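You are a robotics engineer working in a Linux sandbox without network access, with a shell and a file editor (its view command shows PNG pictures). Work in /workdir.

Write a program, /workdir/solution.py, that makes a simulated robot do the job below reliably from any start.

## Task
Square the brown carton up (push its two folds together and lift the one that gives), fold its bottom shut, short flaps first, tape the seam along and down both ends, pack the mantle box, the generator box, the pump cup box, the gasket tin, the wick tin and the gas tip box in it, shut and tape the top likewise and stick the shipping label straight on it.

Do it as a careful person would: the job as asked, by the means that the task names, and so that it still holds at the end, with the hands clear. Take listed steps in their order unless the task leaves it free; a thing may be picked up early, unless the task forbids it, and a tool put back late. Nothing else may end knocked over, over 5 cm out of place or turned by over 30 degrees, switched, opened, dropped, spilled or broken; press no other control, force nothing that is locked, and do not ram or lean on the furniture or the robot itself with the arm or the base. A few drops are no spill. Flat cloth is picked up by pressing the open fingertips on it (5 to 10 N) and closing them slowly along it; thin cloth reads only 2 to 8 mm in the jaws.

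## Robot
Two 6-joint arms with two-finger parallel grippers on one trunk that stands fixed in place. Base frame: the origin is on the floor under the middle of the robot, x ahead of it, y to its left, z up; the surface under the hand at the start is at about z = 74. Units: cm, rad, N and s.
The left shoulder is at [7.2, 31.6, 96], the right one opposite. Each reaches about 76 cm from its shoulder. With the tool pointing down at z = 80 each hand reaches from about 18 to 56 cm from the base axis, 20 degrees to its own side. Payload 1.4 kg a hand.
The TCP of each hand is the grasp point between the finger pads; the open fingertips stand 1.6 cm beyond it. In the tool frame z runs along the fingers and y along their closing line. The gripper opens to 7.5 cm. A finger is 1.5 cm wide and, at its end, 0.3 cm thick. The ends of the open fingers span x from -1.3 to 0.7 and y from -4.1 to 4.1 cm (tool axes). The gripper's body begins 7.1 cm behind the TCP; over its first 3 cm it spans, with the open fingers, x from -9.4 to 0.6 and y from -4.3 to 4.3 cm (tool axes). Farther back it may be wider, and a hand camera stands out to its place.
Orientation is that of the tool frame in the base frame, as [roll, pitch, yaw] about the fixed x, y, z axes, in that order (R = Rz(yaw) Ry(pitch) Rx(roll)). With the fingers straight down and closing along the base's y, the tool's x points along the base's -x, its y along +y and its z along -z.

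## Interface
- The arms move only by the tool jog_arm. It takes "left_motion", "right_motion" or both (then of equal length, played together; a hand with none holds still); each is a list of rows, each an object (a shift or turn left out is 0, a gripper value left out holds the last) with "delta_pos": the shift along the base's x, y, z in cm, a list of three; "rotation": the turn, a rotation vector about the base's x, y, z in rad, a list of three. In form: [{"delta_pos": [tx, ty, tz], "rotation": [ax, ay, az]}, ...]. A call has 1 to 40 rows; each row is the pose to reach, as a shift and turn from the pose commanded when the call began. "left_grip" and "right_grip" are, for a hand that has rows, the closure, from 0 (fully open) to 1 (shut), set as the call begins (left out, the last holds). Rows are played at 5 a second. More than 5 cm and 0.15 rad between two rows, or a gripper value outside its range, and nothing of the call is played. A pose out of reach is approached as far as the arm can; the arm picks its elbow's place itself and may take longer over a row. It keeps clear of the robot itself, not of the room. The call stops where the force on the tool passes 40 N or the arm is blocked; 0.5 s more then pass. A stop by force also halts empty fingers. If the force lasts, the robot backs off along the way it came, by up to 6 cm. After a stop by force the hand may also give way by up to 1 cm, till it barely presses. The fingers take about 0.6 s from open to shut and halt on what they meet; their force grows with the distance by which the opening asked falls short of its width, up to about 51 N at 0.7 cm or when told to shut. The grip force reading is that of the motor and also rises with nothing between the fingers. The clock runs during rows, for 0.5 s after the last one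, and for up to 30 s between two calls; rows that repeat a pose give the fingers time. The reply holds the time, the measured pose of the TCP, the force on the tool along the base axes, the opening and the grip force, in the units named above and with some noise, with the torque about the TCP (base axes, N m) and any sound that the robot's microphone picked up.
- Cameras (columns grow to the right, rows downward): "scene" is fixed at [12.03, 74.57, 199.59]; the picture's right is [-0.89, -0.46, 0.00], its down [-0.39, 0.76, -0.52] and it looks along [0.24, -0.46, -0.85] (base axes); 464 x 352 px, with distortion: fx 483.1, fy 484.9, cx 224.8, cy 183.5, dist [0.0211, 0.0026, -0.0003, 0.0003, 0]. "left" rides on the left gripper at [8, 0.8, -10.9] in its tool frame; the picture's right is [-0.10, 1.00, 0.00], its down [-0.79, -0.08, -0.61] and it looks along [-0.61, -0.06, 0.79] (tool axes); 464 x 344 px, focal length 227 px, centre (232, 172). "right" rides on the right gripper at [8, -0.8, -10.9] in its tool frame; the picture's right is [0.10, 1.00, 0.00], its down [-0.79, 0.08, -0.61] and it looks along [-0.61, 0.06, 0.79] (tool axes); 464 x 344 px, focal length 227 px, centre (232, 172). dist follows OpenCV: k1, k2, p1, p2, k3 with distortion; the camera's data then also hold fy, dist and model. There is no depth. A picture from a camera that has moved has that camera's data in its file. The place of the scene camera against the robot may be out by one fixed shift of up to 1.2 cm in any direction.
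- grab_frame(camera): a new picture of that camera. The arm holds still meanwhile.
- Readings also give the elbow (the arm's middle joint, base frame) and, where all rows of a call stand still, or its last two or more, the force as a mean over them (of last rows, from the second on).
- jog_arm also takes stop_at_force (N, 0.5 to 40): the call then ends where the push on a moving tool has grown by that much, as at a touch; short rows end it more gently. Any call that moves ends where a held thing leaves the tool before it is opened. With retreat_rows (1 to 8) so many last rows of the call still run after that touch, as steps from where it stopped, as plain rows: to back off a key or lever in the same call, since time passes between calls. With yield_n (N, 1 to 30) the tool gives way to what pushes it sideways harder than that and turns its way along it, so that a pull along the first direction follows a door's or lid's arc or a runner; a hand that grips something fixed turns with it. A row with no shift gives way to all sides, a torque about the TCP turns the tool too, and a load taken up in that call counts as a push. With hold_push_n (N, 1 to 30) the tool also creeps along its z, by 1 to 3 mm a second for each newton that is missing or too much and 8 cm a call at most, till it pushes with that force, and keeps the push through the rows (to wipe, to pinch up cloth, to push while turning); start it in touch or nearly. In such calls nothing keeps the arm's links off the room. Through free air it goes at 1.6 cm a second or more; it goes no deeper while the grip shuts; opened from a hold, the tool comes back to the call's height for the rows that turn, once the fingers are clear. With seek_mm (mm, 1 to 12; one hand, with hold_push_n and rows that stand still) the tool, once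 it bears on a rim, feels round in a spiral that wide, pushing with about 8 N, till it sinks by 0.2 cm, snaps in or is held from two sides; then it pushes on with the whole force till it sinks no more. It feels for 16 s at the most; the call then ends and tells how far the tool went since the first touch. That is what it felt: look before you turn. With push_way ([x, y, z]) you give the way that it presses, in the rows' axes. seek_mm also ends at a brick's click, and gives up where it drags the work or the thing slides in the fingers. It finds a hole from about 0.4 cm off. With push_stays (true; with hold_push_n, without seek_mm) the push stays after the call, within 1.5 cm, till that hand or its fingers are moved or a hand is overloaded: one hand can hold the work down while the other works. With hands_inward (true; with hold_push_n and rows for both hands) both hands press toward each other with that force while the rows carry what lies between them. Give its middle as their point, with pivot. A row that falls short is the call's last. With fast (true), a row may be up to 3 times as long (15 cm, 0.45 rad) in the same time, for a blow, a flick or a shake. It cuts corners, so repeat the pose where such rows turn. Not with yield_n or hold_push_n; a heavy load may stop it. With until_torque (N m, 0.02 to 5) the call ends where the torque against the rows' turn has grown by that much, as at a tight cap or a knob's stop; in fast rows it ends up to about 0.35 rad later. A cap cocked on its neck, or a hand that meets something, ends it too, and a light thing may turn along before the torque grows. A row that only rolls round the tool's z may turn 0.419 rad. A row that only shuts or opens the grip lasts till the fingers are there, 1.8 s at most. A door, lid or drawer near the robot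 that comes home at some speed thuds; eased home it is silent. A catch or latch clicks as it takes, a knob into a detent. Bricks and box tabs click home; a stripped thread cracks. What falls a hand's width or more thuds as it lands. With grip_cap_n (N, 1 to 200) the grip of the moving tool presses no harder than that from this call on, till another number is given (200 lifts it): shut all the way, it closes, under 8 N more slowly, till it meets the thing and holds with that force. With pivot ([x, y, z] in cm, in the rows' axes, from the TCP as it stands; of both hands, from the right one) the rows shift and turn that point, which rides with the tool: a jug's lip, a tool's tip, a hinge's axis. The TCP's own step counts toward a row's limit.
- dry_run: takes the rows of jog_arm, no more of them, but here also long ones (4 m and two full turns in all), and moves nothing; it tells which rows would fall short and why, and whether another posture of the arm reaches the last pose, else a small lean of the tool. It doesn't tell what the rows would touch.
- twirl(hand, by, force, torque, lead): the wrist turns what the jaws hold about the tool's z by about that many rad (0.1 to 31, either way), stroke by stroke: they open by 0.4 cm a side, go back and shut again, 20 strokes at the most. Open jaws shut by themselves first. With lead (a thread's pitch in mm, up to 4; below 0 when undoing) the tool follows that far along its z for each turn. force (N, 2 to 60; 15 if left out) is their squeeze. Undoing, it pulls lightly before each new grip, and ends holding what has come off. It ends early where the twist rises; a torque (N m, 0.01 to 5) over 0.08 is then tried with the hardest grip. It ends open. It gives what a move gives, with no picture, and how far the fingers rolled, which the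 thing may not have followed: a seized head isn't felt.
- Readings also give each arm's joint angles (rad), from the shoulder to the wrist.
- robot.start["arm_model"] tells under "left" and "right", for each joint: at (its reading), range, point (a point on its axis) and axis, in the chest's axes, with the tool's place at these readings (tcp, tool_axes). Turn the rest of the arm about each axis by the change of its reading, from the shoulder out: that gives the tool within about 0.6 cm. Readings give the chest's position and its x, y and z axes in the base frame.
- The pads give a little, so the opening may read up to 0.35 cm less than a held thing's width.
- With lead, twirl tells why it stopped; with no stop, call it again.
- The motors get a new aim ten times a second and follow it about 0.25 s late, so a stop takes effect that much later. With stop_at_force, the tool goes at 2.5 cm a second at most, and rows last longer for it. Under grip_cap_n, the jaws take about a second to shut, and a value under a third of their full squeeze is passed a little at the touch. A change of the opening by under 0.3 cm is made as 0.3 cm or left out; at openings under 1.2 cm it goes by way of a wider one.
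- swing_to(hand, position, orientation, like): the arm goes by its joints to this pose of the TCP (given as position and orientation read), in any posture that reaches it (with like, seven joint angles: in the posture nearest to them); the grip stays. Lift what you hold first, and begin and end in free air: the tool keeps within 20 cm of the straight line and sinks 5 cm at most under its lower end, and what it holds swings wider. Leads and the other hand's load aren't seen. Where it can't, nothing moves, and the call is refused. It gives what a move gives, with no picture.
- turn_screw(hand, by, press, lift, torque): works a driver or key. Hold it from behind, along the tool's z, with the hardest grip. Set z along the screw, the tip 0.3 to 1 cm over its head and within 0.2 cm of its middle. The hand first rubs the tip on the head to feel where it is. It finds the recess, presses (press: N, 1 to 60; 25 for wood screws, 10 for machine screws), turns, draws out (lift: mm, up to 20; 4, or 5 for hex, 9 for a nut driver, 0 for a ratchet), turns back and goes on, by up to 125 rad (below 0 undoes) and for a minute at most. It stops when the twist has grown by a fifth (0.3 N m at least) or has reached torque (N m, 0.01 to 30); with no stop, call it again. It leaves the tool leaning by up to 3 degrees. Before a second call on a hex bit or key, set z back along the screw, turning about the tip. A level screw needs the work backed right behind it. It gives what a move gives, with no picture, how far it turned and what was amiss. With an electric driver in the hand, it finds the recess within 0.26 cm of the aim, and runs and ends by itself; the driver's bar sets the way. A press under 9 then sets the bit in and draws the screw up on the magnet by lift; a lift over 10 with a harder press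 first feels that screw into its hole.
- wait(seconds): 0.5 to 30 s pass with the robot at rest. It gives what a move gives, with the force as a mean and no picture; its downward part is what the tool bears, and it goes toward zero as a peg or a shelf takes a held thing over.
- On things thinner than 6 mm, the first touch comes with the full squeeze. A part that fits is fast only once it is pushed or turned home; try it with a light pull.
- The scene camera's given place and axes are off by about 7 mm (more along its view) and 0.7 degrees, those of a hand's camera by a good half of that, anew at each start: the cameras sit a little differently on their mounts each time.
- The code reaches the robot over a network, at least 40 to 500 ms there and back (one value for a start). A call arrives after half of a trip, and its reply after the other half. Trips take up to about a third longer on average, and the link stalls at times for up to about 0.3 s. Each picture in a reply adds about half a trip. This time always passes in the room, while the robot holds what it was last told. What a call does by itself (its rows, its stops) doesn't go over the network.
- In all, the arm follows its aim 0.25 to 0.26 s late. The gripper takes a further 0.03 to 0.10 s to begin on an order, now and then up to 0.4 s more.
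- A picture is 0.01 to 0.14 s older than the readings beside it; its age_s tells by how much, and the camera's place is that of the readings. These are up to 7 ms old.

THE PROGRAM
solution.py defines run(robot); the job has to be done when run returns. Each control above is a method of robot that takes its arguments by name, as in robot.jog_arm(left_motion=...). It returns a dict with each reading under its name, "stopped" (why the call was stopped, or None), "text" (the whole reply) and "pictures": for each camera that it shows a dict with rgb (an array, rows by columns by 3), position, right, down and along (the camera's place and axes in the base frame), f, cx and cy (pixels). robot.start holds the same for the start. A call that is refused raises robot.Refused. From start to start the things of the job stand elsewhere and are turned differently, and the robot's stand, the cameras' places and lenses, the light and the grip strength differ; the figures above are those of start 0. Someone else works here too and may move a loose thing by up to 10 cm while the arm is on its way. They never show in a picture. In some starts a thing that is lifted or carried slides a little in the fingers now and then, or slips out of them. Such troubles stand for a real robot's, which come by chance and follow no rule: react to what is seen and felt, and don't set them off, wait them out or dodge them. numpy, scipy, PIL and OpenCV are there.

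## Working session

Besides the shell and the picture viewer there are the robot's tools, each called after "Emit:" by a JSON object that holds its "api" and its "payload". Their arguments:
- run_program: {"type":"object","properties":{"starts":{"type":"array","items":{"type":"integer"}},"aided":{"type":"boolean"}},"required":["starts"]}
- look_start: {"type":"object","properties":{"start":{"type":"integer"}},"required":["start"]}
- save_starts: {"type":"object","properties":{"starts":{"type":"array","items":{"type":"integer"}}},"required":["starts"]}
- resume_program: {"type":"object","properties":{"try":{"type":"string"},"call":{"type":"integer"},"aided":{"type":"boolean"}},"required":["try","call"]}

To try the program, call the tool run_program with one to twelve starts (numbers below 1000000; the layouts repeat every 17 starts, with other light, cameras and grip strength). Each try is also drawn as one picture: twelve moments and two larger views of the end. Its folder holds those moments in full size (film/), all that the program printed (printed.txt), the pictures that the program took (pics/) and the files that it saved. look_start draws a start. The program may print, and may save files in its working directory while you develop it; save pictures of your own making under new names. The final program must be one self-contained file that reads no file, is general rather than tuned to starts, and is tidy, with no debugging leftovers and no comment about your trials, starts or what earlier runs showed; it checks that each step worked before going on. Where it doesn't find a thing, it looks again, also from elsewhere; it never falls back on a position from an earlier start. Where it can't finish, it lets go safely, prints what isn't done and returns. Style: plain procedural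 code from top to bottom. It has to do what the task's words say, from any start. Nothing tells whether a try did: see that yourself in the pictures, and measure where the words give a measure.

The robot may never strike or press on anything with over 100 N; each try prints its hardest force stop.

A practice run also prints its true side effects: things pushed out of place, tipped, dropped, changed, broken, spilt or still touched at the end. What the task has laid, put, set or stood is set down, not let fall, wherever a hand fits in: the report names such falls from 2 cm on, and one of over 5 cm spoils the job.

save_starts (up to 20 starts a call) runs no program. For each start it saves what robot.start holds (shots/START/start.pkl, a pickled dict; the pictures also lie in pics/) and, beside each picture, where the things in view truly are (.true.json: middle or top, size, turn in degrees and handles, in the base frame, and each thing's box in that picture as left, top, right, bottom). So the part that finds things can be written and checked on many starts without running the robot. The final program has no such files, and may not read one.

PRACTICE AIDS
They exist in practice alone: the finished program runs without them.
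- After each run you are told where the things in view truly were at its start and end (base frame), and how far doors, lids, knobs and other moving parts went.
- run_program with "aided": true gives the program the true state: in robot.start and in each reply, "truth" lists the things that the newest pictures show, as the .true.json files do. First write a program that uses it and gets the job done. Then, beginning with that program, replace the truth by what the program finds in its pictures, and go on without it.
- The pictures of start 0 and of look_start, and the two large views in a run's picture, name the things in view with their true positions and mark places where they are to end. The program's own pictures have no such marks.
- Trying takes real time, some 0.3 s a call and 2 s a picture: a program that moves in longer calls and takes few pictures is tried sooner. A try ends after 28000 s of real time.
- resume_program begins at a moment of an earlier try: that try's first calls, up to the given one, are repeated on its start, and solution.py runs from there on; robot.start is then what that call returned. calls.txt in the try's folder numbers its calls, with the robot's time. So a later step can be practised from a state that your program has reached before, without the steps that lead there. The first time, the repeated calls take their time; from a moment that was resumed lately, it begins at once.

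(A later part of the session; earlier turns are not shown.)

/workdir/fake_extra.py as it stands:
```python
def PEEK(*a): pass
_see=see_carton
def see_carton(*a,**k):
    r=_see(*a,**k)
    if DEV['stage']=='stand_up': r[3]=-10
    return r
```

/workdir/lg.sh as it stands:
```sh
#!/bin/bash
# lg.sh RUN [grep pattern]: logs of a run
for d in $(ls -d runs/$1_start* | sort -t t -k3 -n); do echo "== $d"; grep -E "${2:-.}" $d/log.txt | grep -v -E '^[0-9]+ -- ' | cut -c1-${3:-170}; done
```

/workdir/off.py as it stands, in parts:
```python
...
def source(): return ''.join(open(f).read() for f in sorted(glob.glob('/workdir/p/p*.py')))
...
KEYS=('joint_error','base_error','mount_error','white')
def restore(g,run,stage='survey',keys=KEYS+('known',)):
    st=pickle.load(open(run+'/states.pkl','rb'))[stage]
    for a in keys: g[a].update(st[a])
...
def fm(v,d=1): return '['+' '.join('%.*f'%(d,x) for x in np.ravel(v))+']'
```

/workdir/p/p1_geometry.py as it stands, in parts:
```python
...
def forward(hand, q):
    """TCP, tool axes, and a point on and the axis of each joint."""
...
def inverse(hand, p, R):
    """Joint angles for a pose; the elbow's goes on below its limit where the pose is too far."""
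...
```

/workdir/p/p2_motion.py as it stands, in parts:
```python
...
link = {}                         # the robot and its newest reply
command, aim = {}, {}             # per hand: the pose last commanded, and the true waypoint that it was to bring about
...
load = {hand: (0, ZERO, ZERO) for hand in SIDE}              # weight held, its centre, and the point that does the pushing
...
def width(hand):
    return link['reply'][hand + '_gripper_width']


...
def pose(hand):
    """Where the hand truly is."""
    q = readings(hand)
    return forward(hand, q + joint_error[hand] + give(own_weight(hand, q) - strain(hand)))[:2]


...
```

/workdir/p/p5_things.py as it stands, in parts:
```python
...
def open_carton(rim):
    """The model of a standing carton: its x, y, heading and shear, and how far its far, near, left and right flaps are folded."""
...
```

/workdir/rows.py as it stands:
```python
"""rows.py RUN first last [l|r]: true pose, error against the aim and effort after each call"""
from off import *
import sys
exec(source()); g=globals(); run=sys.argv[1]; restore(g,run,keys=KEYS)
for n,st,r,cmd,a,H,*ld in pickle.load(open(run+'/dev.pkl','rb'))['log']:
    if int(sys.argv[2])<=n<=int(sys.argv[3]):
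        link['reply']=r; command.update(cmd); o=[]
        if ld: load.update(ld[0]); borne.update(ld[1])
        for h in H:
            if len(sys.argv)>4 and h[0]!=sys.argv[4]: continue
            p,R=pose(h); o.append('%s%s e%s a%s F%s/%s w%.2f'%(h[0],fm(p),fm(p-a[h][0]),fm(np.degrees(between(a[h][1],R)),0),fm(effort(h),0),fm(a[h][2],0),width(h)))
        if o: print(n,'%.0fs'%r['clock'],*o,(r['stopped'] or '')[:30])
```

```bash
cd /workdir; cat job.py | sed -n 60,359p
```

```text
    go('left',*at(85,2),step=.8,tag='#')
    p,R=S.aim['right'][:2]
    go('right',p,R,grip=.7,hold=2,tag='#')
    path({'right':[(p+vec(-1.5,-1.5,5),tool(vec(.5,.3,-1),R[:,0]))],'left':[(at(85,2)[0]+vec(-2,6,6),tool(vec(.3,-.4,-1),Y))]},tag='#');see()
TOP=(vec(46,-4,79.2),turn(Z,0)@X,turn(Z,0)@Y)
def rim(z,guess=(vec(47,-5,86.7),X,Y)):
    dz=S.W.get('dz',0)
    if dz: guess=TAPE2 if guess is GUESS else TOP
    C,f,w=(frame(guess) if not dz else guess if FAKE else upright(guess[0])); C=C.copy(); C[2]=z+dz
    return C,f,w
def arc(H,o,a,rho,off=0):
    r=math.radians(a)
    return H+rho*(Z*math.cos(r)-o*math.sin(r))+off*(o*math.cos(r)+Z*math.sin(r))
def tilted(d,deg): return d*math.sin(math.radians(deg))-Z*math.cos(math.radians(deg))
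def show(a,h):
    if not FAKE: print(a,fm(effort(h),0),fm(pose(h)[0]-S.aim[h][0]),end='');see()
def brace(h,H,o,gap=0,up=0):
    """fingertips against the wall under the crease H, whose outward normal is o"""
    w=np.cross(Z,o); side=w*np.sign(w[1])*SIDE[h] if abs(o[0])>.7 else -X
    if o[0]>.7:
        p=H+(.9+gap)*o+1*side+(up-1.8)*Z; return p,lean(h,p,tool(.25*o-.75*side-Z,side))
    R=tool(-1.1*o-.2*side-Z,side) if o[0]<-.7 else tool(-(1.2 if "dz" in S.W else 1.5)*o-Z,-Z)
    p=H+(.5+gap)*o+(up-1)*Z-1.5*R[:,2]
    return p,lean(h,p,R)
def push(h,H,o,a,gap=0,k=1,wide=1):
    R=tool(tilted(-o,np.interp(a,[40,90,125],[50,35,15])),o)
    if wide>1: R=tool(R[:,2]+.35*X,o)
    F=-k*wide*(np.interp(a,[0,15,30,60,90],[0,6.5,6,2.5,0])*o+np.interp(a,[0,15,50,90,110,125],[0,3,3.5,4,4.5,5])*Z)
    return arc(H,o,a,np.interp(a,[20,70],[6 if wide==1 else 4.7,5.2]),.6+gap)-1.5*R[:,2],R,F
def park(C,hs=SIDE):
    P={h:C*[1,1,0]+vec(-3,19*SIDE[h],103+S.W.get('dz',0)*.6) for h in hs}
    path({h:[(P[h],lean(h,P[h],tool(vec(.4,-.5*SIDE[h],-1),SIDE[h]*Y)))] for h in hs},tag='#',step=3,ang=.12)
def far_flap():
    C,f,w=rim(91.8); H=C+11*f
    def at(a,gap=0,k=1):
        z=unit(np.interp(a,[0,40,90],[.35,.35,.4])*w-Z+np.interp(a,[0,40,90],[.95,.9,.25])*f); R=tool(z,-w)
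        up=R[:,1]*np.sign(R[2,1]); V=k*np.interp(a,[0,10,30,60,90,110],[7,8,6,5,6,9])
        return (arc(H,f,a,7.5)+z+.4*up if a<=40 else arc(H,f,a,5,.5)-1.5*z)+gap*Z,R,-V*Z
    path({'left':[brace('left',C-11*f,-f,3,10),brace('left',C-11*f,-f,2.5)]},tag='#')
    path({'right':[at(0,3,0)],'left':[brace('left',C-11*f,-f,0)]},grip={'right':1,'left':1},tag='#')
    path({'right':[at(0,0,0),at(0)]},step=.6,tag='#')
    for a in (30,60,90,125):
        if not path({'right':[at(b) for b in (a-20,a-10,a)]},step=.6,tag='#',hold=2): break
        show(a,'right')
    path({'right':[at(100,0,.4),at(90,0,0),at(80,4,0),at(60,10,0)],'left':[brace('left',C-11*f,-f,g,u) for g,u in ((1,0),(2,0),(4,5),(4,11))]},step=1.5,tag='#')
    park(C)
def fold(h,b,C,o,half,top,wide):
    """hand h folds the flap on the side o while hand b braces the opposite wall"""
    H,B=C+half*o,C-half*o; dz=S.W.get('dz',0)
    over=lambda p,R,*F:(p*[1,1,0]+(103+dz)*Z,lean(h,p*[1,1,0]+(103+dz)*Z,R))
    path({h:[over(*push(h,H,o,0,4,0,wide)),push(h,H,o,0,3,0,wide)],b:[brace(b,B,-o,2.5,11),brace(b,B,-o,2.5)]},grip={h:.3 if wide==1 else 1,b:1 if wide==1 else .2},tag='#',step=2)
    path({b:[brace(b,B,-o)],h:[push(h,H,o,0,0,0,wide)]},step=.6,tag='#')
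    last=0
    for a in top:
        L=[push(h,H,o,c,wide=wide) for c in np.linspace(last,a,4)[1:]]; last=a
        if not path({h:L,b:[brace(b,B,-o)+(-.8*o*(l[2]@o),) for l in L]},step=.6,tag='#',hold=2): break
        show(a,h)
    path({h:[push(h,H,o,75,0,0,wide),push(h,H,o,50,2,0,wide),over(*push(h,H,o,20,3,0,wide))],b:[brace(b,B,-o,1),brace(b,B,-o,2.5,2),brace(b,B,-o,2.5,11)]},step=1.5,tag='#')
    park(C)
def near_flap():
    C,f,w=rim(91.8)
    fold('right','left',C,-f,11,(15,30,60,90),1)
def crimp(sg):
    C,f,w=rim(91.8); o=sg*f; H=C+11*o-3.6*w
    def at(d,x):
        p=H-x*o-d*Z; R=lean('right',p+1.6*Z,tool(-Z-.06*w,-w),.08); return p-1.6*R[:,2],R
    path({'right':[at(-10,1.1),at(-5,1.1)]},grip={'right':.3},tag='#')
    for d,x,wd in ((-1.2,1.1,5.25),(-1.2,.9,6.4),(2.2,.9,6.4),(2.2,.9,4.4),(4.7,1,4.4),(4.7,.7,2.0),(2,1.2,4.6)):
        go('right',*at(d,x),-2.5*Z*(wd!=4.6),step=.6,tag='#',grip=1-wd/7.5,hold=3)
        if wd<4.5: show(wd,'right')
    path({'right':[at(-3,1.2),at(-10,1.2)]},step=1,tag='#');see()
def crimps(): crimp(-1);crimp(1);park(vec(45,-5,0))
def front_flap():
    C,f,w=rim(92.1)
    fold('left','right',C,w,7.5,(15,30,60,102),1.5)
def back_flap():
    C,f,w=rim(92.1)
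    fold('right','left',C,-w,7.5,(15,30,60,102),1.5);see()
GUESS=(vec(42,-7.8,86.7),turn(Z,2)@X,turn(Z,2)@Y)
SIG=35
def slide():
    if not FAKE: see(); assert all(S.truth.get('brown carton %s bottom flap'%k,{'now':50})['now']>35 for k in ('front','back'))
    C,f,w=frame((vec(47.5,-7,86.7),turn(Z,12)@X,turn(Z,12)@Y)); C[2]=91; C2=vec(41,-7.8,91); w2=turn(Z,2)@Y
    def at(C,w,gap=0,up=0,F=0): return lambda h:brace(h,C+7.6*SIDE[h]*w,SIDE[h]*w,gap,up)+(-F*SIDE[h]*w,)
    both([at(C,w,4,9),at(C,w,2.5)],tag='#',grip={'left':0,'right':0},step=2)
    both([at(C,w),at(C,w,F=3),at(C2,w2,F=3)],step=.6,ang=.04,tag='#',hold=2)
    C3,f3,w3=frame(GUESS); C2+=(GUESS[0]-C3)*[1,1,0]
    both([at(C2,w2,F=3)],step=.6,ang=.04,tag='#',hold=2)
    both([at(C2,w2),at(C2,w2,2),at(C2,w2,5,9)],step=1,tag='#');park(C2);see()
def gunat(roller,d,lam,F=0*X):
    L=[ongun(*gunpose(roller,turn(Z,a)@d,lam),SIG,18.7) for a in range(-10,11)]
    return L[np.argmax([min(ik('right',*l)[1],.18)-.001*abs(i-10) for i,l in enumerate(L)])]+(F,)
def roller():
    p,R=pose('right'); return p+R@S.W['load_right'][2]
def take_gun():
    for k in range(3):
        if FAKE: r,f,t=vec(67.6,-29.2,78.1),X,Y
        else:
            go('right',vec(44,-28,96),tool(vec(.35,0,-1),-X),tag='#',grip=0); see('right'); r,f,t=gun()
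        S.W['gun']=(r,f,t); p,R=ongun(r,f,t,SIG,18.7)
        path({'right':[(p-12*R[:,2]+6*Z,R),(p-5*R[:,2],R)]},tag='#',grip={'right':.2},grip_cap_n=200)
        go('right',p,R,step=.6,hold=2,tag='#'); grip('right',1,hold=5)
        S.W['load_right']=(5,R.T@(r-14*f+4*t-p),R.T@(r-p))
        for z in (3,11):
            ok=go('right',p+z*Z,R,step=.8,hold=2);see()
            if not ok: break
        if ok: return
        S.W['load_right']=(0,0*X,0*X); S.W['carry_right']=0
    raise RuntimeError('no gun')
def hold(C,f,w,up=0,V=0,y=0):
    d=unit(f-.25*w); R=tool(tilted(d,38+1.5*up),-d); return C-2*f+y*w+(up-.06*V)*Z-1.6*R[:,2],R,-V*Z
def anchor(C,f,w,up=0,V=0,y=5.8):
    d=unit(.45*f-w); R=tool(tilted(d,42),-f-.45*w); return C+2*f+y*w+(up-.08*V)*Z-1.6*R[:,2],R,-V*Z
def press_flaps():
    C,f,w=rim(92.4,GUESS)
    path({'left':[hold(C,f,w,10),hold(C,f,w,5.5)]},grip={'left':0},tag='#')
    path({'left':[hold(C,f,w,3,1),hold(C,f,w,1.2,6)]},step=.5,tag='#');see()
    go('left',*hold(C,f,w,1.2,7),grip=.6,hold=4,tag='#');see()
    go('left',*hold(C,f,w,0,13),hold=1);see()
def gun_up():
    C,f,w=rim(92.4,GUESS); S.W['box']=C,f,w; d=-f
    p,R=S.aim['right'][:2]
    L=jointwise('right',(p+vec(-4,0,8),turn(Y,-12)@R),gunat(C+16*f-19*w+6*Z,turn(Z,-12)@d,55),gunat(C+15*f-10*w+2*Z,turn(Z,-7)@d,28),gunat(C+14.5*f-2*Z,d,18),n=6)
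    if FAKE: print('CLOSE',*[fm(p+R@S.W['load_right'][2],0) for p,R in L])
    path({'right':L},step=2,hold=2);see()
def troller():
    o=S.truth['red tape gun']; c=np.array(o['centre']); v=np.array(o['handles'][0])-c
    s=turn(Z,o['yaw'])@-Y; s=turn(np.cross(Z,s),o['tilt']-90)@s; v=unit(v-s*(v@s)); f=turn(s,-13.8)@-v; t=np.cross(s,f)
    return c+14.15*f-5.05*t,f,t
def st(tag,*L,pic=None):
    C,f,w=S.W['box']; d=-f; M=np.array([f,w,Z])
    path({'right':[gunat(C+x*f+z*Z,d,l,H*f-V*Z) for x,z,l,H,V in L]},step=.5,ang=.05,tag='#',hold=2)
    if FAKE: return
    snap('scene'); T=S.truth
    if pic: save(pic,'right'); T=dict(T,**S.truth); S.truth=T
    r,n,t=troller(); print(tag,'read',fm(M@(roller()-C)),'true',fm(M@(r-C)),'lam %.0f'%np.degrees(np.arcsin(n@f)),fm(effort('right'),0),end='');carton()
def tape1():
    st('near',(13.5,-5,9,0,0))
    st('wall',(12.55,-5,9,0,0),(12.55,-5,9,-4,0))
    st('up',(12.55,-3,11,-4,0))
    st('up',(12.55,-1,15,-4,0))
    st('up',(12.55,0,15,-2,0),(12,1.8,15,-1.5,0))
    st('dn',(9,1.8,15,0,0),(9,1.2,15,0,3),(9,1,15,0,9))
def tape2():
    C,f,w=S.W['box']
    path({'left':[hold(C,f,w,-.4),hold(C-2*f,f,w,2,0,1),hold(C-2*f,f,w,3,0,10),anchor(C,f,w,2.5,0,9),anchor(C,f,w,1.5)]},step=1.5,tag='#');see()
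    path({'left':[anchor(C,f,w),anchor(C,f,w,0,11)]},step=.5,tag='#',grip={'left':1});see()
    st('top',(3,1,25,-1,9),(-3,1,35,-1,9))
    st('top',(-10,1.2,48,0,7))
    st('top',(-10.2,1.2,50,0,0),(-12.3,.5,52,0,0),(-12.8,-1.9,52,0,0))
    st('wall',(-12,-2.2,52,0,0),(-12,-2.2,52,4,0))
    st('wall',(-12,-2.2,52,7,0))
    st('wall',(-12,-3.5,52,7,0))
    st('wall',(-12,-5,52,7,0))
    for l in (44,36,28): st('cut',(-12,-5,l,6,0))
    st('off',(-12,-5,28,0,0),(-16,-5.4,22,0,0))
def put_gun():
    C,f,w=S.W['box']; d=-f; r,gf,gt=S.W['gun']; p,R=ongun(r,gf,gt,SIG,18.7)
    path({'left':[anchor(C,f,w),anchor(C,f,w,4,0,10),anchor(C,f,w,8,0,22)]},step=2,tag='#')
    L=jointwise('right',gunat(C-15*f+2*Z,d,30)[:2],gunat(C-8*f+5*Z,d,40)[:2],gunat(C+10*f-8*w+7*Z,d,60)[:2],(p+vec(-4,0,19),turn(Y,-12)@R),(p+8*Z,R),n=6)
    if FAKE: print('CLOSE',*[fm(p+R@S.W['load_right'][2],0) for p,R in L])
    path({'right':L},step=2.5,hold=2,tag='#');trim('right');see()
    go('right',p+.3*Z,R,step=.6,tag='#'); S.W['load_right']=(0,0*X,0*X)
    go('right',p,R,hold=8,tag='#'); grip('right',.3)
    path({'right':[(p-6*R[:,2],R),(p-12*R[:,2]+8*Z,R)]},tag='#');see()
LOOK=max((look('left',vec(53,-8,88),vec(x,y,z),vec(*u)) for x in (58,61) for y in (6,10,14) for z in (92,96,100) for u in ((1,0,0),(0,0,1),(1,0,1),(0,1,0),(-1,0,0),(1,0,-1))),key=lambda l:ik('left',*l)[1]-(l[0][2]<95))
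def inspect():
    C,f,w=S.W['box']
    go('right',*look('right',C-11*f-3*Z,C+vec(-24,-12,6),-Z),tag='#',grip=0); save('e1','right')
    go('right',vec(36,-26,100),tool(vec(.4,.3,-1),-Y),tag='#')
    p,R=vec(50,8,100),tool(vec(.5,-.6,-.8),vec(1,.8,0))
    for k in (1,2):
        go('left',*LOOK,tag='#',grip=0)
    save('e2','left')
def shift(C,w,C2,w2):
    def at(C,w,gap=0,up=0,F=0): return lambda h:brace(h,C+7.6*SIDE[h]*w,SIDE[h]*w,gap,up)+(-F*SIDE[h]*w,)
    both([at(C,w,4,9),at(C,w,2.5)],tag='#',grip={'left':0,'right':0},step=2)
    both([at(C,w),at(C,w,F=3),at(C2,w2,F=3)],step=.6,ang=.04,tag='#',hold=2)
    both([at(C2,w2),at(C2,w2,3)],step=1,tag='#')
def clamp(h,G,roll,gap=0,F=0):
    o=SIDE[h]*Y; z=unit(-o+.24*X-.165*Z)
    return G+(8.0+gap)*o-1.5*z,tool(z,turn(Y,roll)@X),-F*o
def flip1():
    C,f,w=frame(GUESS); C[2]=90; y=0
    shift(C,w,vec(C[0],y,90),Y)
    C,f,w=frame((vec(42.3,0,86.6),X,Y)); G=vec(C[0]-6.5,C[1],87.4)
    both([lambda h:clamp(h,G+2*Z,25,4),lambda h:clamp(h,G,20,2.5)],grip={'left':1,'right':1},tag='#',step=2,ang=.1)
    both([lambda h:clamp(h,G,20),lambda h:clamp(h,G,20,0,5)],step=.6,tag='#',hold=2)
    for x,z,r in ((37,92,40),(39,97,75),(42,97,105),(47,95,110),(51,91.2,112)):
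        both([lambda h:clamp(h,vec(x,y,z),r,0,5)],step=.7,ang=.05,tag='#',hold=1);bx()
    G=vec(51,y,91.2)
    both([lambda h:clamp(h,G,112),lambda h:clamp(h,G,112,3),lambda h:clamp(h,G+6*Z,112,8)],step=1,tag='#');park(vec(40,y,0))
PACK=vec(42,4,74)
def flip2():
    C,M=bx((vec(49,1,85.35),turn(Y,90))); f,w=unit(M[:,2]*[1,1,0]),unit(M[:,1]*[1,1,0])
    P=C*[1,1,0]-10.4*f+7.67*w+85.6*Z; R=turn(w,-82)@tool(-Z,-f)
    path({'right':[(vec(30,-28,102),tool(vec(.3,0,-1),-X))],'left':[(P-5.5*f+9*Z+w,turn(w,18)@R)]},tag='#',grip={'left':.45})
    path({'left':[(P-4.8*f+.7*Z,R),(P,R)]},step=1,tag='#',hold=2); grip('left',1,hold=5)
    E=PACK+vec(0,7.67,15.8)
    def at(p,th): return p,turn(Y,-th)@tool(-Z,-X)
    path({'left':[(P+3*Z,R),at(vec(39,9.5,92),55),at(vec(40.5,10.5,94),25),at(E+2.5*Z,-3)]},step=1,ang=.05,tag='#',hold=1);bx()
    go('left',*at(E-.5*Z,-7),step=.5,hold=1);bx(); grip('left',.6)
    go('left',*at(E+7*Z,15),tag='#');bx()
ITEMS={'mantle box':(7,5,3),'generator box':(9,2.6,2.4),'gasket tin':(5,5,2.4),'pump cup box':(5,4,2.8),'wick tin':(4.2,4.2,3.2),'gas tip box':(4.2,3.6,2.6)}
def upright(guess):
    C,M=bx((guess,np.eye(3))); f=unit(M[:,0]*[1,1,0])*np.sign(M[0,0]); return C*[1,1,0],f,np.cross(Z,f)
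def grasp(name,c,yaw,least=0,off=0):
    best=[]
    for a0 in range(0,360,15 if 'tin' in name else 90 if ITEMS[name][0]<4.5 else 180):
        e=turn(Z,yaw+a0)@X; p=vec(c[0],c[1],77.8)+off*e
        for dy in (0,-9,9,-18,18):
            for side in (0,-8,8):
                a=turn(Z,dy)@e; w=np.cross(Z,a)
                for pit in range(least,46,3):
                    R=turn(w,-pit)@turn(a,side)@tool(-Z,-a); q=p+(1-math.cos(math.radians(pit)))*-1.6*Z
                    if min(ik('left',q+k*Z,R)[1] for k in (0,3))>.07:
                        best.append((pit+2*abs(side)+.9*abs(dy)+3*(a0%180>0 and 'box' in name)+2*abs(ik('left',q,R)[0][5]),pit,side,dy,q,R)); break
    return min(best,key=lambda b:b[0])[1:]
def down(p,f,least=0,want=.07):
    for a in range(least,45):
        R=turn(np.cross(Z,f),-a)@tool(-Z,-f)
        if ik('left',p,R)[1]>want: break
    return p,R
def pack():
    C,f,w=upright(vec(42.8,3.2,0))
    if FAKE: import lay; S.truth=lay.load(1)
    T=dict(S.truth); need=lambda n:grasp(n,T[n]['centre'],T[n]['yaw'])[0]
    a,b,c=sorted(('gasket tin','pump cup box','gas tip box'),key=need)
    if ITEMS[a][1]<ITEMS[b][1]: a,b=b,a
    plan=[('wick tin',-3,5.9,78.4,24,0),(c,3,5.9,78.4,24,0),('generator box',-2.6,.2,78.3,0,2.6),('mantle box',3,.2,78.3,0,1.8),(b,-2.6,0,80.7,0,.6),(a,3,0,81.3,0,.8)]
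    for name,y,x,z,pitch,off in plan:
        C,f,w=upright(vec(42.8,3.2,0))
        o=T[name]; *info,p,R=grasp(name,o['centre'],o['yaw'],pitch,off); inw=-outward('left',p); print(name,info)
        def above(k):
            q=p+k*Z+inw*max(0,k-3)*.6; return q,lean('left',q,R,.07)
        side=down(C+16*w+99*Z,f)
        path({'left':jointwise('left',side,above(12),above(4.5),n=3)},grip={'left':0},step=3,ang=.12,tag='#')
        go('left',p,R,step=.8,hold=2,tag='#'); grip('left',1,hold=8,grip_cap_n=12)
        at=lambda x,y,zz,pit=0:down(C+x*f+y*w+zz*Z,f,pit)
        path({'left':[above(3),above(12)]+jointwise('left',above(12),side,at(-.5,0,97),n=3)[3:]+[at(-.5,0,90),at(-.5,0,83.5)]},step=2,ang=.1,tag='#')
        L=[at(1.3,y,83.5),at(1.3,y,max(80.5,z+1))]+([at(3,y,80,10)] if pitch else [])+[at(x,y,z+1,pitch)]
        path({'left':L},step=.7,ang=.05,tag='#'); go('left',*at(x,y,z,pitch),step=.4,hold=2)
        grip('left',1-min(7.5,S.r['left_gripper_width']+1.4)/7.5,hold=3)
        path({'left':[at(x,y,z+1.8,pitch),at(1.3,y,83.5),at(0,0,85),at(-.5,0,90),at(-.5,0,97)]},step=1.2,ang=.07,tag='#')
        if not FAKE:
            snap('left'); print([(n[:4],fm((np.array(S.truth[n]['centre'])-C)@np.array([f,w,Z]).T),S.truth[n]['tilt']) for n in ITEMS if n in S.truth and S.truth[n]['centre'][1]<15])
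def peek():
    r=vec(54.4,-39.9,82.7)
    for k,frm in enumerate((r+vec(-17,0,10),r+vec(-12,12,3),r+vec(-10,0,20),r+vec(-20,4,0))):
        c=[look('right',r-3*X,frm,u) for u in (Z,-Z,X,-X,Y,-Y,X+Z,X-Z,-X-Z,Z-X)]
        c=[l for l in c if l[0][2]>87 and ik('right',*l)[1]>.03]
        if c: path({'right':jointwise('right',c[0])},grip={'right':0},tag='#',hold=2); FAKE or save('h%d'%k,'right')
    go('right',vec(30,-28,102),tool(vec(.3,0,-1),-X),tag='#')
def carry():
    C,f,w=upright(vec(44.5,4,0)); S.W['dz']=-7.4
    at=lambda C,f,z:(C*[1,1,0]+7.67*np.cross(Z,f)+z*Z,turn(np.cross(Z,f),-18)@tool(-Z,-f))
    path({'left':[at(C-2*f,f,96)]},grip={'left':.4},tag='#',grip_cap_n=200); go('left',*at(C,f,90.3),step=1,tag='#',hold=2); grip('left',1,hold=5)
    go('left',*at(TOP[0],TOP[1],90.7),step=1,ang=.05,hold=2); upright(C); go('left',*at(TOP[0],TOP[1],90.3),tag='#'); grip('left',.6)
    p,R=at(TOP[0]-3*X,TOP[1],96); go('left',p,lean('left',p,R),tag='#'); park(TOP[0]); upright(C)
TAPE2=(vec(43,-6,79.2),turn(Z,8)@X,turn(Z,8)@Y)
def slide2():
    C,f,w=rim(91.8); d=max(0,(C-TAPE2[0])@f)
    path({'left':[brace('left',C+11*f,f,2.5,11),brace('left',C+11*f,f,2.5)]},grip={'left':1},tag='#')
    path({'left':[brace('left',C+11*f,f,-d-.5)]},step=.6,tag='#',hold=2)
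    path({'left':[brace('left',C+11*f,f,2-d),brace('left',C+11*f,f,2-d,11)]},tag='#'); park(C)
    C,f,w=rim(91); shift(C,w,vec(C[0],TAPE2[0][1],C[2]),TAPE2[2]); park(C); rim(91)
def lab():
    if FAKE: return vec(54.4,-39.9,82.7),X
    snap('right'); T=S.truth; snap('scene'); o=dict(T,**S.truth)['shipping label']; print('   L',S.n,o['centre'],o['yaw'],o['tilt'],o['size'],o['foot_top_z'])
    return np.array(o['centre']),turn(Z,o['yaw']+90)@X
def onlabel(E,f,pit=20,d=.4,up=0): 
    R=tool(tilted(f,90-pit),np.cross(f,Z)); return E+d*f+up*Z,R
def take_label():
    c,f=lab(); E=c-5.7*f
    path({'right':jointwise('right',onlabel(E,f,40,-7,10),onlabel(E,f,25,-4,.7),n=4)},grip={'right':.55},tag='#',hold=2); trim('right'); FAKE or save('h0','right')
    go('right',*onlabel(E,f,25,.8,0),step=.6,hold=2); grip('right',1,hold=5); lab()
    for k,(L,a) in enumerate(((2.4,25),(3.5,35),(5,45),(7,50),(9,50),(12,50))):
        r=math.radians(a); go('right',*onlabel(E,f,a+8,.8+L-L*math.cos(r),L*math.sin(r)),step=.4,hold=2); print(fm(effort('right'),0)); lab(); FAKE or save('h%d'%k,'right')
    go('right',*onlabel(E,f,30,-3,14),step=1,hold=2); lab()
def dab(C,f,w,x,y,up=0,V=0):
    d=unit(.3*f-w); R=tool(tilted(d,35),-Z); return C+x*f+y*w+up*Z-1.6*R[:,2],R,-V*Z
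def stick():
    C,f,w=rim(91.9,GUESS); E=C-5.7*f+3.2*w
    def at(L,a,up=0): r=math.radians(a); return onlabel(E,f,max(22,a-10),.8+L-L*math.cos(r),L*math.sin(r)+up)
    path({'right':[at(11,35,7),at(11,35,2)],'left':[dab(C,f,w,5,16,10)[:2]]*2},tag='#',hold=2);lab()
    for L,a in ((11,35),(8,30),(5,25),(3,20)):
        go('right',*at(L,a),step=.5,tag='#',hold=2);lab()
    path({'left':[dab(C,f,w,4,4.5,4),dab(C,f,w,4,3.2,1.5)]},tag='#',grip={'left':1})
    path({'left':[dab(C,f,w,4,3.2),dab(C,f,w,4,3.2,0,6)]},step=.5,hold=2);lab(); FAKE or save('h0','right')
    grip('right',.8);lab(); FAKE or save('h1','right')
    for k,d in enumerate((-1,-3,-7)):
        go('right',*onlabel(E,f,22,d,1.6),step=.5,hold=2);print(fm(effort('right'),0));lab(); FAKE or save('h%d'%(k+2),'right')
    go('right',*onlabel(E-14*w,f,40,-7,12),tag='#')
    for x in (2,0,-2,-4.5):
        path({'left':[dab(C,f,w,x+2,3.2,1),dab(C,f,w,x,3.2,1),dab(C,f,w,x,3.2),dab(C,f,w,x,3.2,0,5)]},step=.6,hold=1,tag='#');lab()
    path({'left':[dab(C,f,w,x,3.2),dab(C,f,w,x,8,10)]},step=1.5,tag='#');lab(); FAKE or save('h5','right')
def again(f):
    def g(): f()
    g.__name__=f.__name__+'2'; return g
STAGES=[hook,square,stand,true_up,far_flap,near_flap,crimps,front_flap,back_flap,slide,take_gun,press_flaps,gun_up,tape1,tape2,put_gun,flip1,flip2,carry]+[again(f) for f in (far_flap,near_flap,crimps,front_flap,back_flap)]+[slide2]+[again(f) for f in (take_gun,press_flaps,gun_up,tape1,tape2,put_gun)]+[take_label,stick]
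```

```bash
cd /workdir; ./lg.sh 119 | head -90; python3 rows.py runs/119_start0 84 104; ls runs/119_start0 runs/119_start0/film
```

```text
== runs/119_start0
39 flat [40.1 1.7 0.8] 0.44 true [40.7 2.0 0.0]
47 flat [49.2 3.0 -0.2] 0.44 true [49.7 3.2 -1.0]
55 flat [49.6 3.0 -0.4] 0.44 true [50.1 3.3 -1.0]
78 carton [44.8 -6.6] [7 -10 -1 1 -1 -7] 0.22 true [44.8 -6.3] [6 -8 1 -0 0 -6] z86.6
78 > lead {'left': 1, 'right': 3}
87 carton [41.6 -6.2] [8 -2 -2 -1 -1 -7] 0.19 true [41.6 -6.0] [6 -0 -1 -0 0 -4] z86.6
87 > fold_far_flap 
94 carton [42.9 -6.4] [7 -4 67 -1 -0 -5] 0.22 true [42.8 -6.3] [5 -3 -1 68 -0 -4] z86.6
94 > fold_flap 1
101 carton [44.3 -7.3] [14 -0 66 3 1 -6] 0.24 true [44.6 -6.9] [12 4 1 68 1 -7] z86.6
101 > lead {'right': 3}
110 carton [42.1 -6.4] [6 -2 65 5 1 -4] 0.18 true [42.5 -6.3] [6 -3 1 68 1 -3] z86.6
110 > fold_flap 1
117 carton [43.4 -7.5] [13 0 65 2 2 -6] 0.25 true [43.7 -7.0] [11 4 1 68 2 -7] z86.6
117 > lead {'right': 3}
126 carton [42.1 -6.3] [5 -1 64 7 2 -5] 0.19 true [42.4 -6.5] [5 -2 1 68 1 -3] z86.6
126 > fold_flap 1
133 carton [43.5 -7.1] [11 -0 66 2 2 -8] 0.27 true [43.6 -7.0] [9 3 2 68 1 -7] z86.6
133 > lead {'right': 3}
142 carton [41.9 -6.6] [6 -1 65 6 2 -5] 0.19 true [42.3 -6.6] [6 -2 1 68 1 -3] z86.6
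142 > fold_flap 1
149 carton [43.3 -7.4] [12 0 65 3 2 -7] 0.25 true [43.5 -7.1] [10 4 1 68 2 -7] z86.6
149 > lead {'right': 3}
158 carton [42.2 -6.6] [5 -1 65 6 1 -4] 0.19 true [42.5 -6.7] [5 -3 1 68 1 -3] z86.6
158 > fold_flap 1
165 carton [43.4 -7.3] [12 -0 65 2 2 -7] 0.26 true [43.5 -7.1] [10 3 1 68 1 -7] z86.6
165 > lead {'right': 3}
174 carton [41.7 -6.3] [6 -2 66 5 2 -4] 0.17 true [41.9 -6.2] [5 -3 1 68 1 -3] z86.6
174 > fold_flap 1
181 carton [42.9 -7.5] [12 -0 66 2 2 -7] 0.26 true [43.1 -7.2] [10 3 1 68 1 -7] z86.6
181 > lead {'right': 3}
190 carton [42.0 -6.8] [6 -2 65 5 0 -3] 0.19 true [42.1 -6.6] [5 -2 1 68 1 -3] z86.6
190 > fold_flap 1
197 carton [44.0 -6.8] [7 -4 66 2 -1 -5] 0.23 true [44.0 -6.5] [5 -3 2 68 0 -7] z86.6
197 > lead {'right': 3}
206 carton [41.3 -6.4] [6 -5 66 3 1 -4] 0.22 true [41.4 -6.5] [6 -3 1 68 0 -3] z86.6
206 > fold_flap 1
213 carton [42.6 -7.2] [13 -2 66 3 1 -7] 0.25 true [42.6 -6.9] [10 2 1 68 1 -7] z86.6
213 FAILED Trouble('the flaps do not fold')
== runs/119_start1
39 flat [51.1 2.4 1.8] 0.41 true [51.6 2.6 2.0]
62 carton [50.1 -1.6] [6 -8 1 1 -2 -7] 0.22 true [50.1 -1.2] [6 -6 1 -0 0 -7] z86.6
62 > lead {'left': 1, 'right': 3}
71 carton [46.1 -1.3] [6 -1 0 -1 -2 -5] 0.18 true [46.2 -1.1] [6 0 -1 -0 0 -4] z86.6
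71 > fold_far_flap 
78 carton [47.2 -1.6] [6 -4 69 -1 -2 -5] 0.22 true [47.3 -1.4] [6 -3 -1 69 -0 -4] z86.6
78 > fold_flap 1
81 ! stopped in row 31 (left hand): the arm was blocked (hand on something outside); the commanded pose is now the  
85 carton [45.8 -3.5] [13 -1 68 2 -1 -7] 0.25 true [46.0 -3.1] [13 1 1 68 0 -7] z86.6
85 > lead {'right': 3}
94 carton [46.4 -1.6] [6 -3 69 3 -0 -5] 0.22 true [46.5 -1.4] [6 -1 1 68 0 -4] z86.6
94 > fold_flap 1
101 carton [47.3 -2.3] [14 -0 68 2 0 -8] 0.26 true [47.4 -2.0] [12 3 1 68 2 -7] z86.6
101 > lead {'left': 2}
101 FAILED Trouble('a pose is out of reach')
== runs/119_start12
39 flat [51.2 9.1 29.3] 0.44 true [51.8 9.1 29.0]
47 flat [51.9 7.9 1.8] 0.43 true [52.4 8.1 1.0]
70 carton [45.6 -4.2] [7 -14 0 2 0 -7] 0.22 true [45.5 -3.9] [6 -13 1 -0 0 -6] z86.6
70 > lead {'left': 1, 'right': 3}
79 carton [41.9 -3.7] [7 -1 -1 3 -0 -5] 0.17 true [41.8 -3.6] [6 -0 -1 -0 0 -3] z86.6
79 > fold_far_flap 
86 carton [43.6 -4.1] [6 -3 67 3 -0 -5] 0.23 true [43.5 -4.0] [5 -3 -1 68 -0 -3] z86.6
86 > fold_flap 1
93 carton [44.9 -5.0] [11 1 67 3 2 -7] 0.27 true [44.9 -4.8] [9 4 2 68 1 -6] z86.6
93 > lead {'right': 3}
102 carton [42.3 -3.4] [5 -0 66 6 2 -5] 0.19 true [42.6 -3.5] [5 -3 1 68 1 -4] z86.6
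102 > fold_flap 1
109 carton [43.6 -3.8] [10 1 67 3 6 -7] 0.26 true [43.6 -3.5] [9 4 2 68 8 -7] z86.6
109 > fold_flap 1
116 carton [44.9 -4.5] [15 1 66 4 8 -6] 0.27 true [44.9 -4.0] [13 4 2 68 9 -6] z86.6
116 > lead {'right': 3}
125 carton [42.7 -4.1] [5 -0 67 5 8 -3] 0.21 true [42.6 -3.9] [5 0 1 68 8 -3] z86.6
125 > fold_flap 1
132 carton [43.8 -4.4] [11 2 67 3 9 -7] 0.26 true [43.8 -4.2] [10 4 2 68 9 -7] z86.6
132 > fold_flap 1
139 carton [44.6 -4.6] [14 1 66 3 9 -7] 0.27 true [44.8 -4.2] [13 4 2 68 10 -7] z86.6
139 > lead {'right': 3}
148 carton [42.7 -3.9] [6 -0 67 4 7 -3] 0.21 true [42.6 -3.4] [5 0 1 68 8 -4] z86.6
148 > fold_flap 1
155 carton [43.1 -4.8] [12 -0 66 3 8 -5] 0.27 true [43.1 -4.4] [11 2 2 68 9 -6] z86.6
155 > lead {'right': 3}
164 carton [42.2 -4.1] [6 -1 66 5 8 -3] 0.25 true [42.4 -3.8] [6 1 1 68 9 -3] z86.6
164 > fold_flap 1
171 carton [43.5 -4.6] [11 2 67 3 9 -7] 0.26 true [43.5 -4.3] [10 4 2 68 10 -7] z86.6
171 > fold_flap 1
178 carton [44.7 -5.6] [8 2 66 3 10 -7] 0.26 true [44.7 -5.3] [6 4 1 68 10 -6] z86.6
178 > lead {'right': 3}
187 carton [42.6 -3.9] [4 1 67 5 7 -2] 0.22 true [42.6 -3.6] [6 1 1 68 9 -3] z86.6
84 182s l[29.7 -1.3 103.7] e[-0.1 -0.1 -0.0] a[0 -0 0] F[-0 0 1]/[0 0 0] w2.96 r[39.2 -14.0 104.1] e[-0.1 -0.0 0.0] a[0 -0 -0] F[-0 -0 2]/[0 0 0] w2.96 
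85 185s l[33.0 7.4 112.4] e[0.1 0.1 0.1] a[-0 -0 -0] F[-0 0 1]/[0 0 0] w7.50 r[31.3 -20.2 112.4] e[0.1 -0.1 -0.3] a[-0 0 0] F[-0 -0 1]/[0 0 0] w7.45 
88 190s l[53.6 -4.8 103.5] e[-0.1 0.0 0.1] a[0 0 0] F[1 -0 0]/[0 0 0] w0.00 r[26.1 -13.1 102.5] e[-0.0 -0.0 0.2] a[0 0 0] F[-1 -0 2]/[0 0 0] w0.00 
89 193s l[53.6 -4.9 101.1] e[-0.1 -0.0 -0.3] a[1 0 0] F[0 -0 0]/[0 0 0] w0.00 r[29.1 -8.2 91.0] e[0.0 0.1 -0.3] a[-1 -0 -0] F[2 0 -2]/[0 0 0] w0.00 
90 202s l[46.8 -3.9 89.1] e[-0.9 0.5 -1.2] a[2 2 -0] F[1 -1 -7]/[0 0 -8] w0.00 
91 205s l[47.5 -4.6 104.0] e[-0.2 -0.2 -0.3] a[0 0 0] F[-0 0 1]/[0 0 0] w0.00 r[25.0 -13.3 102.4] e[-0.2 -0.2 0.1] a[0 -1 -0] F[3 0 -3]/[0 0 0] w0.00 
92 209s l[32.9 7.2 112.3] e[-0.3 0.1 -0.0] a[0 -0 -0] F[-0 0 1]/[0 0 0] w7.50 r[31.6 -20.2 112.7] e[0.2 0.0 0.0] a[-0 0 -0] F[-0 0 1]/[0 0 0] w7.50 
95 214s l[57.2 0.9 100.7] e[0.2 0.2 0.4] a[-0 -0 0] F[0 -0 -0]/[0 0 0] w0.00 r[25.9 -8.1 103.3] e[-0.1 -0.0 0.1] a[1 0 0] F[-0 -0 1]/[0 0 0] w5.20 
96 216s l[59.4 -3.9 95.7] e[2.3 -0.1 6.3] a[-5 -7 1] F[5 -5 -10]/[0 0 0] w0.00 r[27.2 -8.2 98.1] e[0.2 -0.2 -0.0] a[-0 -0 0] F[-0 0 0]/[0 0 0] w5.20 
97 223s l[61.3 -3.3 96.3] e[5.6 0.6 7.0] a[-5 -15 2] F[-4 -1 -6]/[0 0 0] w0.00 r[32.9 -7.4 93.6] e[-2.9 0.1 0.7] a[-1 5 5] F[9 1 -14]/[0 0 -4] w5.19 
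98 226s l[57.1 0.7 100.4] e[0.0 0.1 0.2] a[-0 -1 0] F[-2 2 2]/[0 0 0] w0.00 r[29.1 -7.7 103.2] e[-0.1 0.2 0.1] a[0 0 1] F[-0 -0 1]/[0 0 0] w5.20 
99 230s l[34.3 6.9 112.4] e[-0.1 -0.0 0.0] a[0 0 -0] F[0 -0 -0]/[0 0 0] w7.50 r[33.0 -20.6 112.6] e[0.2 -0.1 -0.1] a[-0 0 -0] F[-0 0 0]/[0 0 0] w7.50 
102 236s l[31.9 28.1 103.3] e[-0.1 0.1 0.3] a[0 -0 -0] F[1 -0 -2]/[0 0 0] w7.50 r[43.2 -15.4 103.9] e[-0.0 0.1 -0.1] a[0 0 -0] F[-0 -0 1]/[0 0 0] w5.00 
103 238s r[46.2 -15.0 98.1] e[0.0 -0.2 0.0] a[-0 0 0] F[1 0 -2]/[0 0 0] w5.00 
104 240s r[46.2 -14.7 98.0] e[0.1 0.1 -0.0] a[1 0 -0] F[0 -0 -1]/[0 0 0] w0.28 
runs/119_start0:
calls.txt
dev.pkl
film
film.png
log.txt
pics
printed.txt
solution.py
states.pkl

runs/119_start0/film:
00_0s.png
01_30s.png
02_68s.png
03_91s.png
04_118s.png
05_145s.png
06_190s.png
07_226s.png
08_284s.png
09_362s.png
10_425s.png
11_508s.png
```

```bash
cd /workdir; cat fake.py off.py; ls runs/119_start0/pics | head -50 | tr '\n' ' '
```

```text
"""python3 fake.py [from_stage:]to_stage starts... : IK / clearance check of the job on recorded layouts, with ideal perception"""
from off import *
import sys
src=source()+"\nBLOB=None\nSTOP=None\nEXTRA=''\n"+open('dev.py').read()
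span=sys.argv[1].split(':'); S=list(map(int,sys.argv[2:])) or range(17)
for s in S:
    g={'__name__':'job'}; exec(src,g); G=type('G',(),{})(); G.__dict__=g; G.DEV['fake']=True
    f='v/known_%d.pkl'%s
    if not os.path.exists(f):
        V,T=surveyed(g,s); G.take_stock(V); pickle.dump(G.known,open(f,'wb'))
    for k,v in pickle.load(open('v/cal_%d.pkl'%s,'rb')).items(): g[k].update(v)
    G.known.update(pickle.load(open(f,'rb'))); worst={}
    class Robot:
        start={}
        def __init__(r):
            r.w={h:7.5 for h in G.SIDE}; r.q={h:G.SURVEY[-1] for h in G.SIDE}; r.c={h:G.forward(h,r.q[h])[:2] for h in G.SIDE}; r.start=r.reply()
        def reply(r): return dict({h+'_joint angles':np.insert(r.q[h],2,0) for h in G.SIDE},**{h+'_gripper_width':r.w[h] for h in G.SIDE},stopped=None,text='',clock=0)
        def jog_arm(r,**a):
            H=[h for h in G.SIDE if h+'_motion' in a]; c0=dict(r.c); st=G.DEV['stage']
            for k in range(len(a[H[0]+'_motion'])):
                for h in H:
                    row=a[h+'_motion'][k]; r.c[h]=(c0[h][0]+row['delta_pos'],G.rotation(row['rotation'])@c0[h][1])
                    note(st,'stand',G.stand_room(h,G.inverse(h,*r.c[h])),h[0]+fm(r.c[h][0],0))
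                note(st,'arms',G.clearance(r.c),fm(r.c['left'][0],0)+fm(r.c['right'][0],0))
            for h in H:
                q=G.inverse(h,*r.c[h]); r.q[h]=q-G.torques(h,q,r.c[h][1],G.aim[h][2])/G.STIFFNESS-G.lag[h]
                if h+'_grip' in a: r.w[h]=max(7.5*(1-a[h+'_grip']),g['HELD'].get(st.rstrip('2'),.27) if a[h+'_grip']>.99 else 0)
            return r.reply()
    def note(st,kind,v,info):
        if v>1: return
        f=sys._getframe(); N=[]
        while f.f_code.co_name!='run': N.append(f.f_code.co_name); f=f.f_back
        N=[n for n in N if n not in ('note','jog_arm','move','go','both','grip','command_for','<listcomp>','<dictcomp>','w','<lambda>')]
        st=st,'/'.join(n[:5] if n=='swing' else n for n in N[:1+(N[0]=='swing')][::-1])
        if v<worst.get((st,kind),(9,))[0]: worst[st,kind]=(v,info,G.DEV['n'])
    cf=G.command_for
    def command_for(h,w):
        q=G.inverse(h,*w[:2]); m=np.minimum(q-G.LOW,G.HIGH-q); m[2]*=.25
        note(G.DEV['stage'],'ik',G.margin(h,*w),h[0]+fm(w[0],0)+('j%d'%(m.argmin()+1) if m.min()<G.margin(h,*w)+.08 else 'S')); return cf(h,w)
    g.update(command_for=command_for,HELD={},look=lambda h:{'hand':h},fit=lambda m,x,*a,**k:(np.array(x,float),.6),survey=lambda:None)
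    exec(open('fake_extra.py').read(),g)
    G.STEPS[0]=lambda:None; G.STOP=span[-1]; out=[]; g['print']=lambda *a,**k:out.append(' '.join(map(str,a)))
    G.run(Robot()); names=[f.__name__ for f in G.STEPS]; names=[n+'2'*(n in names[:i]) for i,n in enumerate(names)]; i0=names.index(span[0]) if len(span)>1 and span[0] in names else 0
    print(s,out[-1][:150],*['| %s %s %.2f %s'%(k[0][1]+'2'*k[0][0].endswith('2'),k[1],v[0],v[1]) for k,v in worst.items() if v[0]<{'ik':.01,'arms':.3,'stand':.2}[k[1]] and names.index(k[0][0])>=i0],flush=True)
"""offline access to a run"""
import glob,pickle,cv2,numpy as np,json,os
np.set_printoptions(precision=2,suppress=True,linewidth=170)
def source(): return ''.join(open(f).read() for f in sorted(glob.glob('/workdir/p/p*.py')))
def folder(s): return glob.glob('/workdir/runs/11[234]_start%d'%s)[0]
KEYS=('joint_error','base_error','mount_error','white')
def restore(g,run,stage='survey',keys=KEYS+('known',)):
    st=pickle.load(open(run+'/states.pkl','rb'))[stage]
    for a in keys: g[a].update(st[a])
def looks(g,run,stage=None):
    L=[l for l in pickle.load(open(run+'/dev.pkl','rb'))['looks'] if stage in (None,l['stage'])]
    V=[dict(g['make_view'](l['hand'],dict(l['cam'],rgb=cv2.imdecode(l['png'],1)),l['w']>7),n=l['n'],truth=l['truth'],stage=l['stage']) for l in L if l['hand']!='scene']
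    return V,{k:o for l in L for k,o in l['truth'].items()}
def surveyed(g,s,again=False):
    """views of survey s under the present calibration code (cached)"""
    f='/workdir/v/cal_%d.pkl'%s
    if again or not os.path.exists(f):
        for h in g['SIDE']:
            g['joint_error'][h]=np.zeros(6); g['mount_error'][h]=np.zeros(6); g['base_error'][h]=np.zeros(3); g['white'][h]=np.zeros(2); g['command'][h]=(np.zeros(3),np.eye(3))
        V,T=looks(g,folder(s)); keep=g['pose']; g['pose']=lambda h:(); g['calibrate'](V); g['pose']=keep; g['balance'](V)
        pickle.dump({k:g[k] for k in KEYS},open(f,'wb'))
    for k,v in pickle.load(open(f,'rb')).items(): g[k].update(v)
    return looks(g,folder(s))
def fm(v,d=1): return '['+' '.join('%.*f'%(d,x) for x in np.ravel(v))+']'
000_left.json 000_left.png 000_right.json 000_right.png 000_scene.json 000_scene.png 002_left.json 002_left.png 003_right.json 003_right.png 006_left.json 006_left.png 007_right.json 007_right.png 010_left.json 010_left.png 011_right.json 011_right.png 013_left.json 013_left.png 014_right.json 014_right.png 017_left.json 017_left.png 018_right.json 018_right.png 020_left.json 020_left.png 021_right.json 021_right.png 024_left.json 024_left.png 025_right.json 025_right.png 027_left.json 027_left.png 028_right.json 028_right.png 031_left.json 031_left.png 032_right.json 032_right.png 034_left.json 034_left.png 035_right.json 035_right.png 038_left.json 038_left.png 039_right.json 039_right.png 
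```

View /workdir/runs/119_start0/film/07_226s.png

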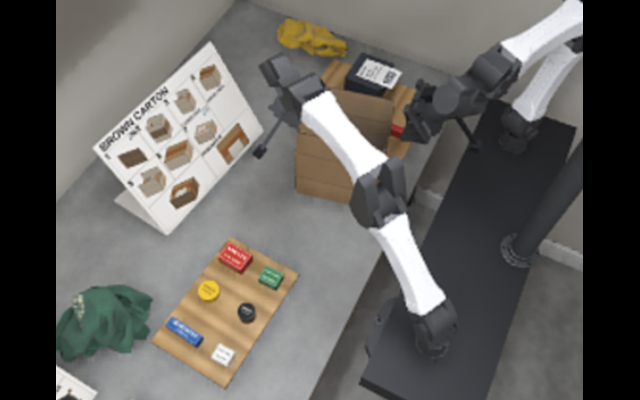

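```bash
cd /workdir; cat > col.py <<'E'
"""clearance between a hand (true pose) and the carton; exec'd after the job source"""
def carton_points(state,rim):
    c,F=open_carton(rim)(np.r_[state,np.zeros(8)][:8]); P=[];N=[]
    for k,f in enumerate(F):
        a,b,cc,d=c[f]; n=max(2,int(np.linalg.norm(b-a)/.6)); m=max(2,int(np.linalg.norm(d-a)/.8))
        u,v=np.meshgrid(np.linspace(0,1,n),np.linspace(0,1,m)); p=a+u.reshape(-1,1)*(b-a)+v.reshape(-1,1)*(d-a); P.append(p); N+=[['wL','wN','wR','wF','far','near','left','right'][k]]*len(p)
    return np.vstack(P),np.array(N)
def _box(L,lo,hi):
    d=np.maximum(np.array(lo)-L,L-np.array(hi)); return np.linalg.norm(np.maximum(d,0),axis=1)+np.minimum(d.max(1),0)
def _cap(L,a,b,r):
    a,b=np.array(a,float),np.array(b,float); t=np.clip((L-a)@(b-a)/((b-a)@(b-a)),0,1); return np.linalg.norm(L-a-t[:,None]*(b-a),axis=1)-r
def hand_room(hand,p,R,P,N,w=0):
    L=(P-p)@R; J=forward(hand,inverse(hand,p,R))[2]
    D={'body':_box(L,(-9.4,-4.3,-10.1),(.6,4.3,-7.1)),'motor':_cap(L,(-4.4,0,-11),(-4.4,0,-17),3.3),'cam':_cap(L,(8,0,-10.9),(8.1,0,-11),1.8),'stalk':_cap(L,(7,0,-11.5),(0,0,-12),.6),
       'wrist':_cap(P,J[3],J[4],3.5),'fore':_cap(P,J[2]+.3*(J[3]-J[2]),J[3],3),
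       'fing':np.min([_cap(L,(x,s*(w/2+y),z),(x0,s*(w/2+.8),-7),.7) for s in (1,-1) for x,y,z,x0 in ((-.3,.2,-2,-.3),(-1,.2,-2,-4))],0)}
    return {k:(d.min(),N[d.argmin()]) for k,d in D.items()}
def show_room(*a,most=2.5,**k): return ' '.join('%s-%s %.1f'%(n,v[1],v[0]) for n,v in hand_room(*a,**k).items() if v[0]<most)
E
cat > t.py <<'E'
from off import *
import sys
exec(source()); exec(open('col.py').read()); g=globals(); run='runs/119_start0'; restore(g,run,keys=KEYS)
C={90:[42.8,-6.3,5,-3,115,0,0,-4],96:[42.8,-6.3,5,-3,68,0,0,-4],97:[47,-6.9,12,4,68,0,0,-4]}
for n,st,r,cmd,a,H,*ld in pickle.load(open(run+'/dev.pkl','rb'))['log']:
    if n in C:
        link['reply']=r; command.update(cmd); P,N=carton_points(C[n],91.65)
        for h in H: p,R=pose(h); print(n,h,fm(p),fm(R[:,2],2),fm(R[:,0],2),show_room(h,p,R,P,N,width(h)),'| aim',show_room(h,*a[h][:2],P,N,width(h)))
E
python3 t.py
```

```text
90 left [46.8 -3.9 89.1] [0.32 -0.32 -0.89] [-0.00 0.94 -0.34] body-left 1.4 stalk-left -0.5 fing-far 2.3 | aim body-left 1.7 stalk-left 0.2
96 left [59.4 -3.9 95.7] [0.33 -0.63 -0.70] [0.16 0.77 -0.62] body-left 0.9 | aim body-left -0.1 motor-left 0.2 stalk-left 0.7 wrist-left 2.3 fing-wF 1.3
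96 right [27.2 -8.2 98.1] [0.77 0.03 -0.64] [-0.64 -0.04 -0.77]  | aim 
97 left [61.3 -3.3 96.3] [0.44 -0.62 -0.65] [0.22 0.77 -0.59] body-left 0.4 fing-left 2.3 | aim body-left -0.4 motor-left -0.0 stalk-left 0.4 wrist-left 2.3 fing-far -0.5
97 right [32.9 -7.4 93.6] [0.50 0.06 -0.87] [-0.86 -0.13 -0.50] fing-near 1.5 | aim body-near 1.5 fing-near -0.5
```

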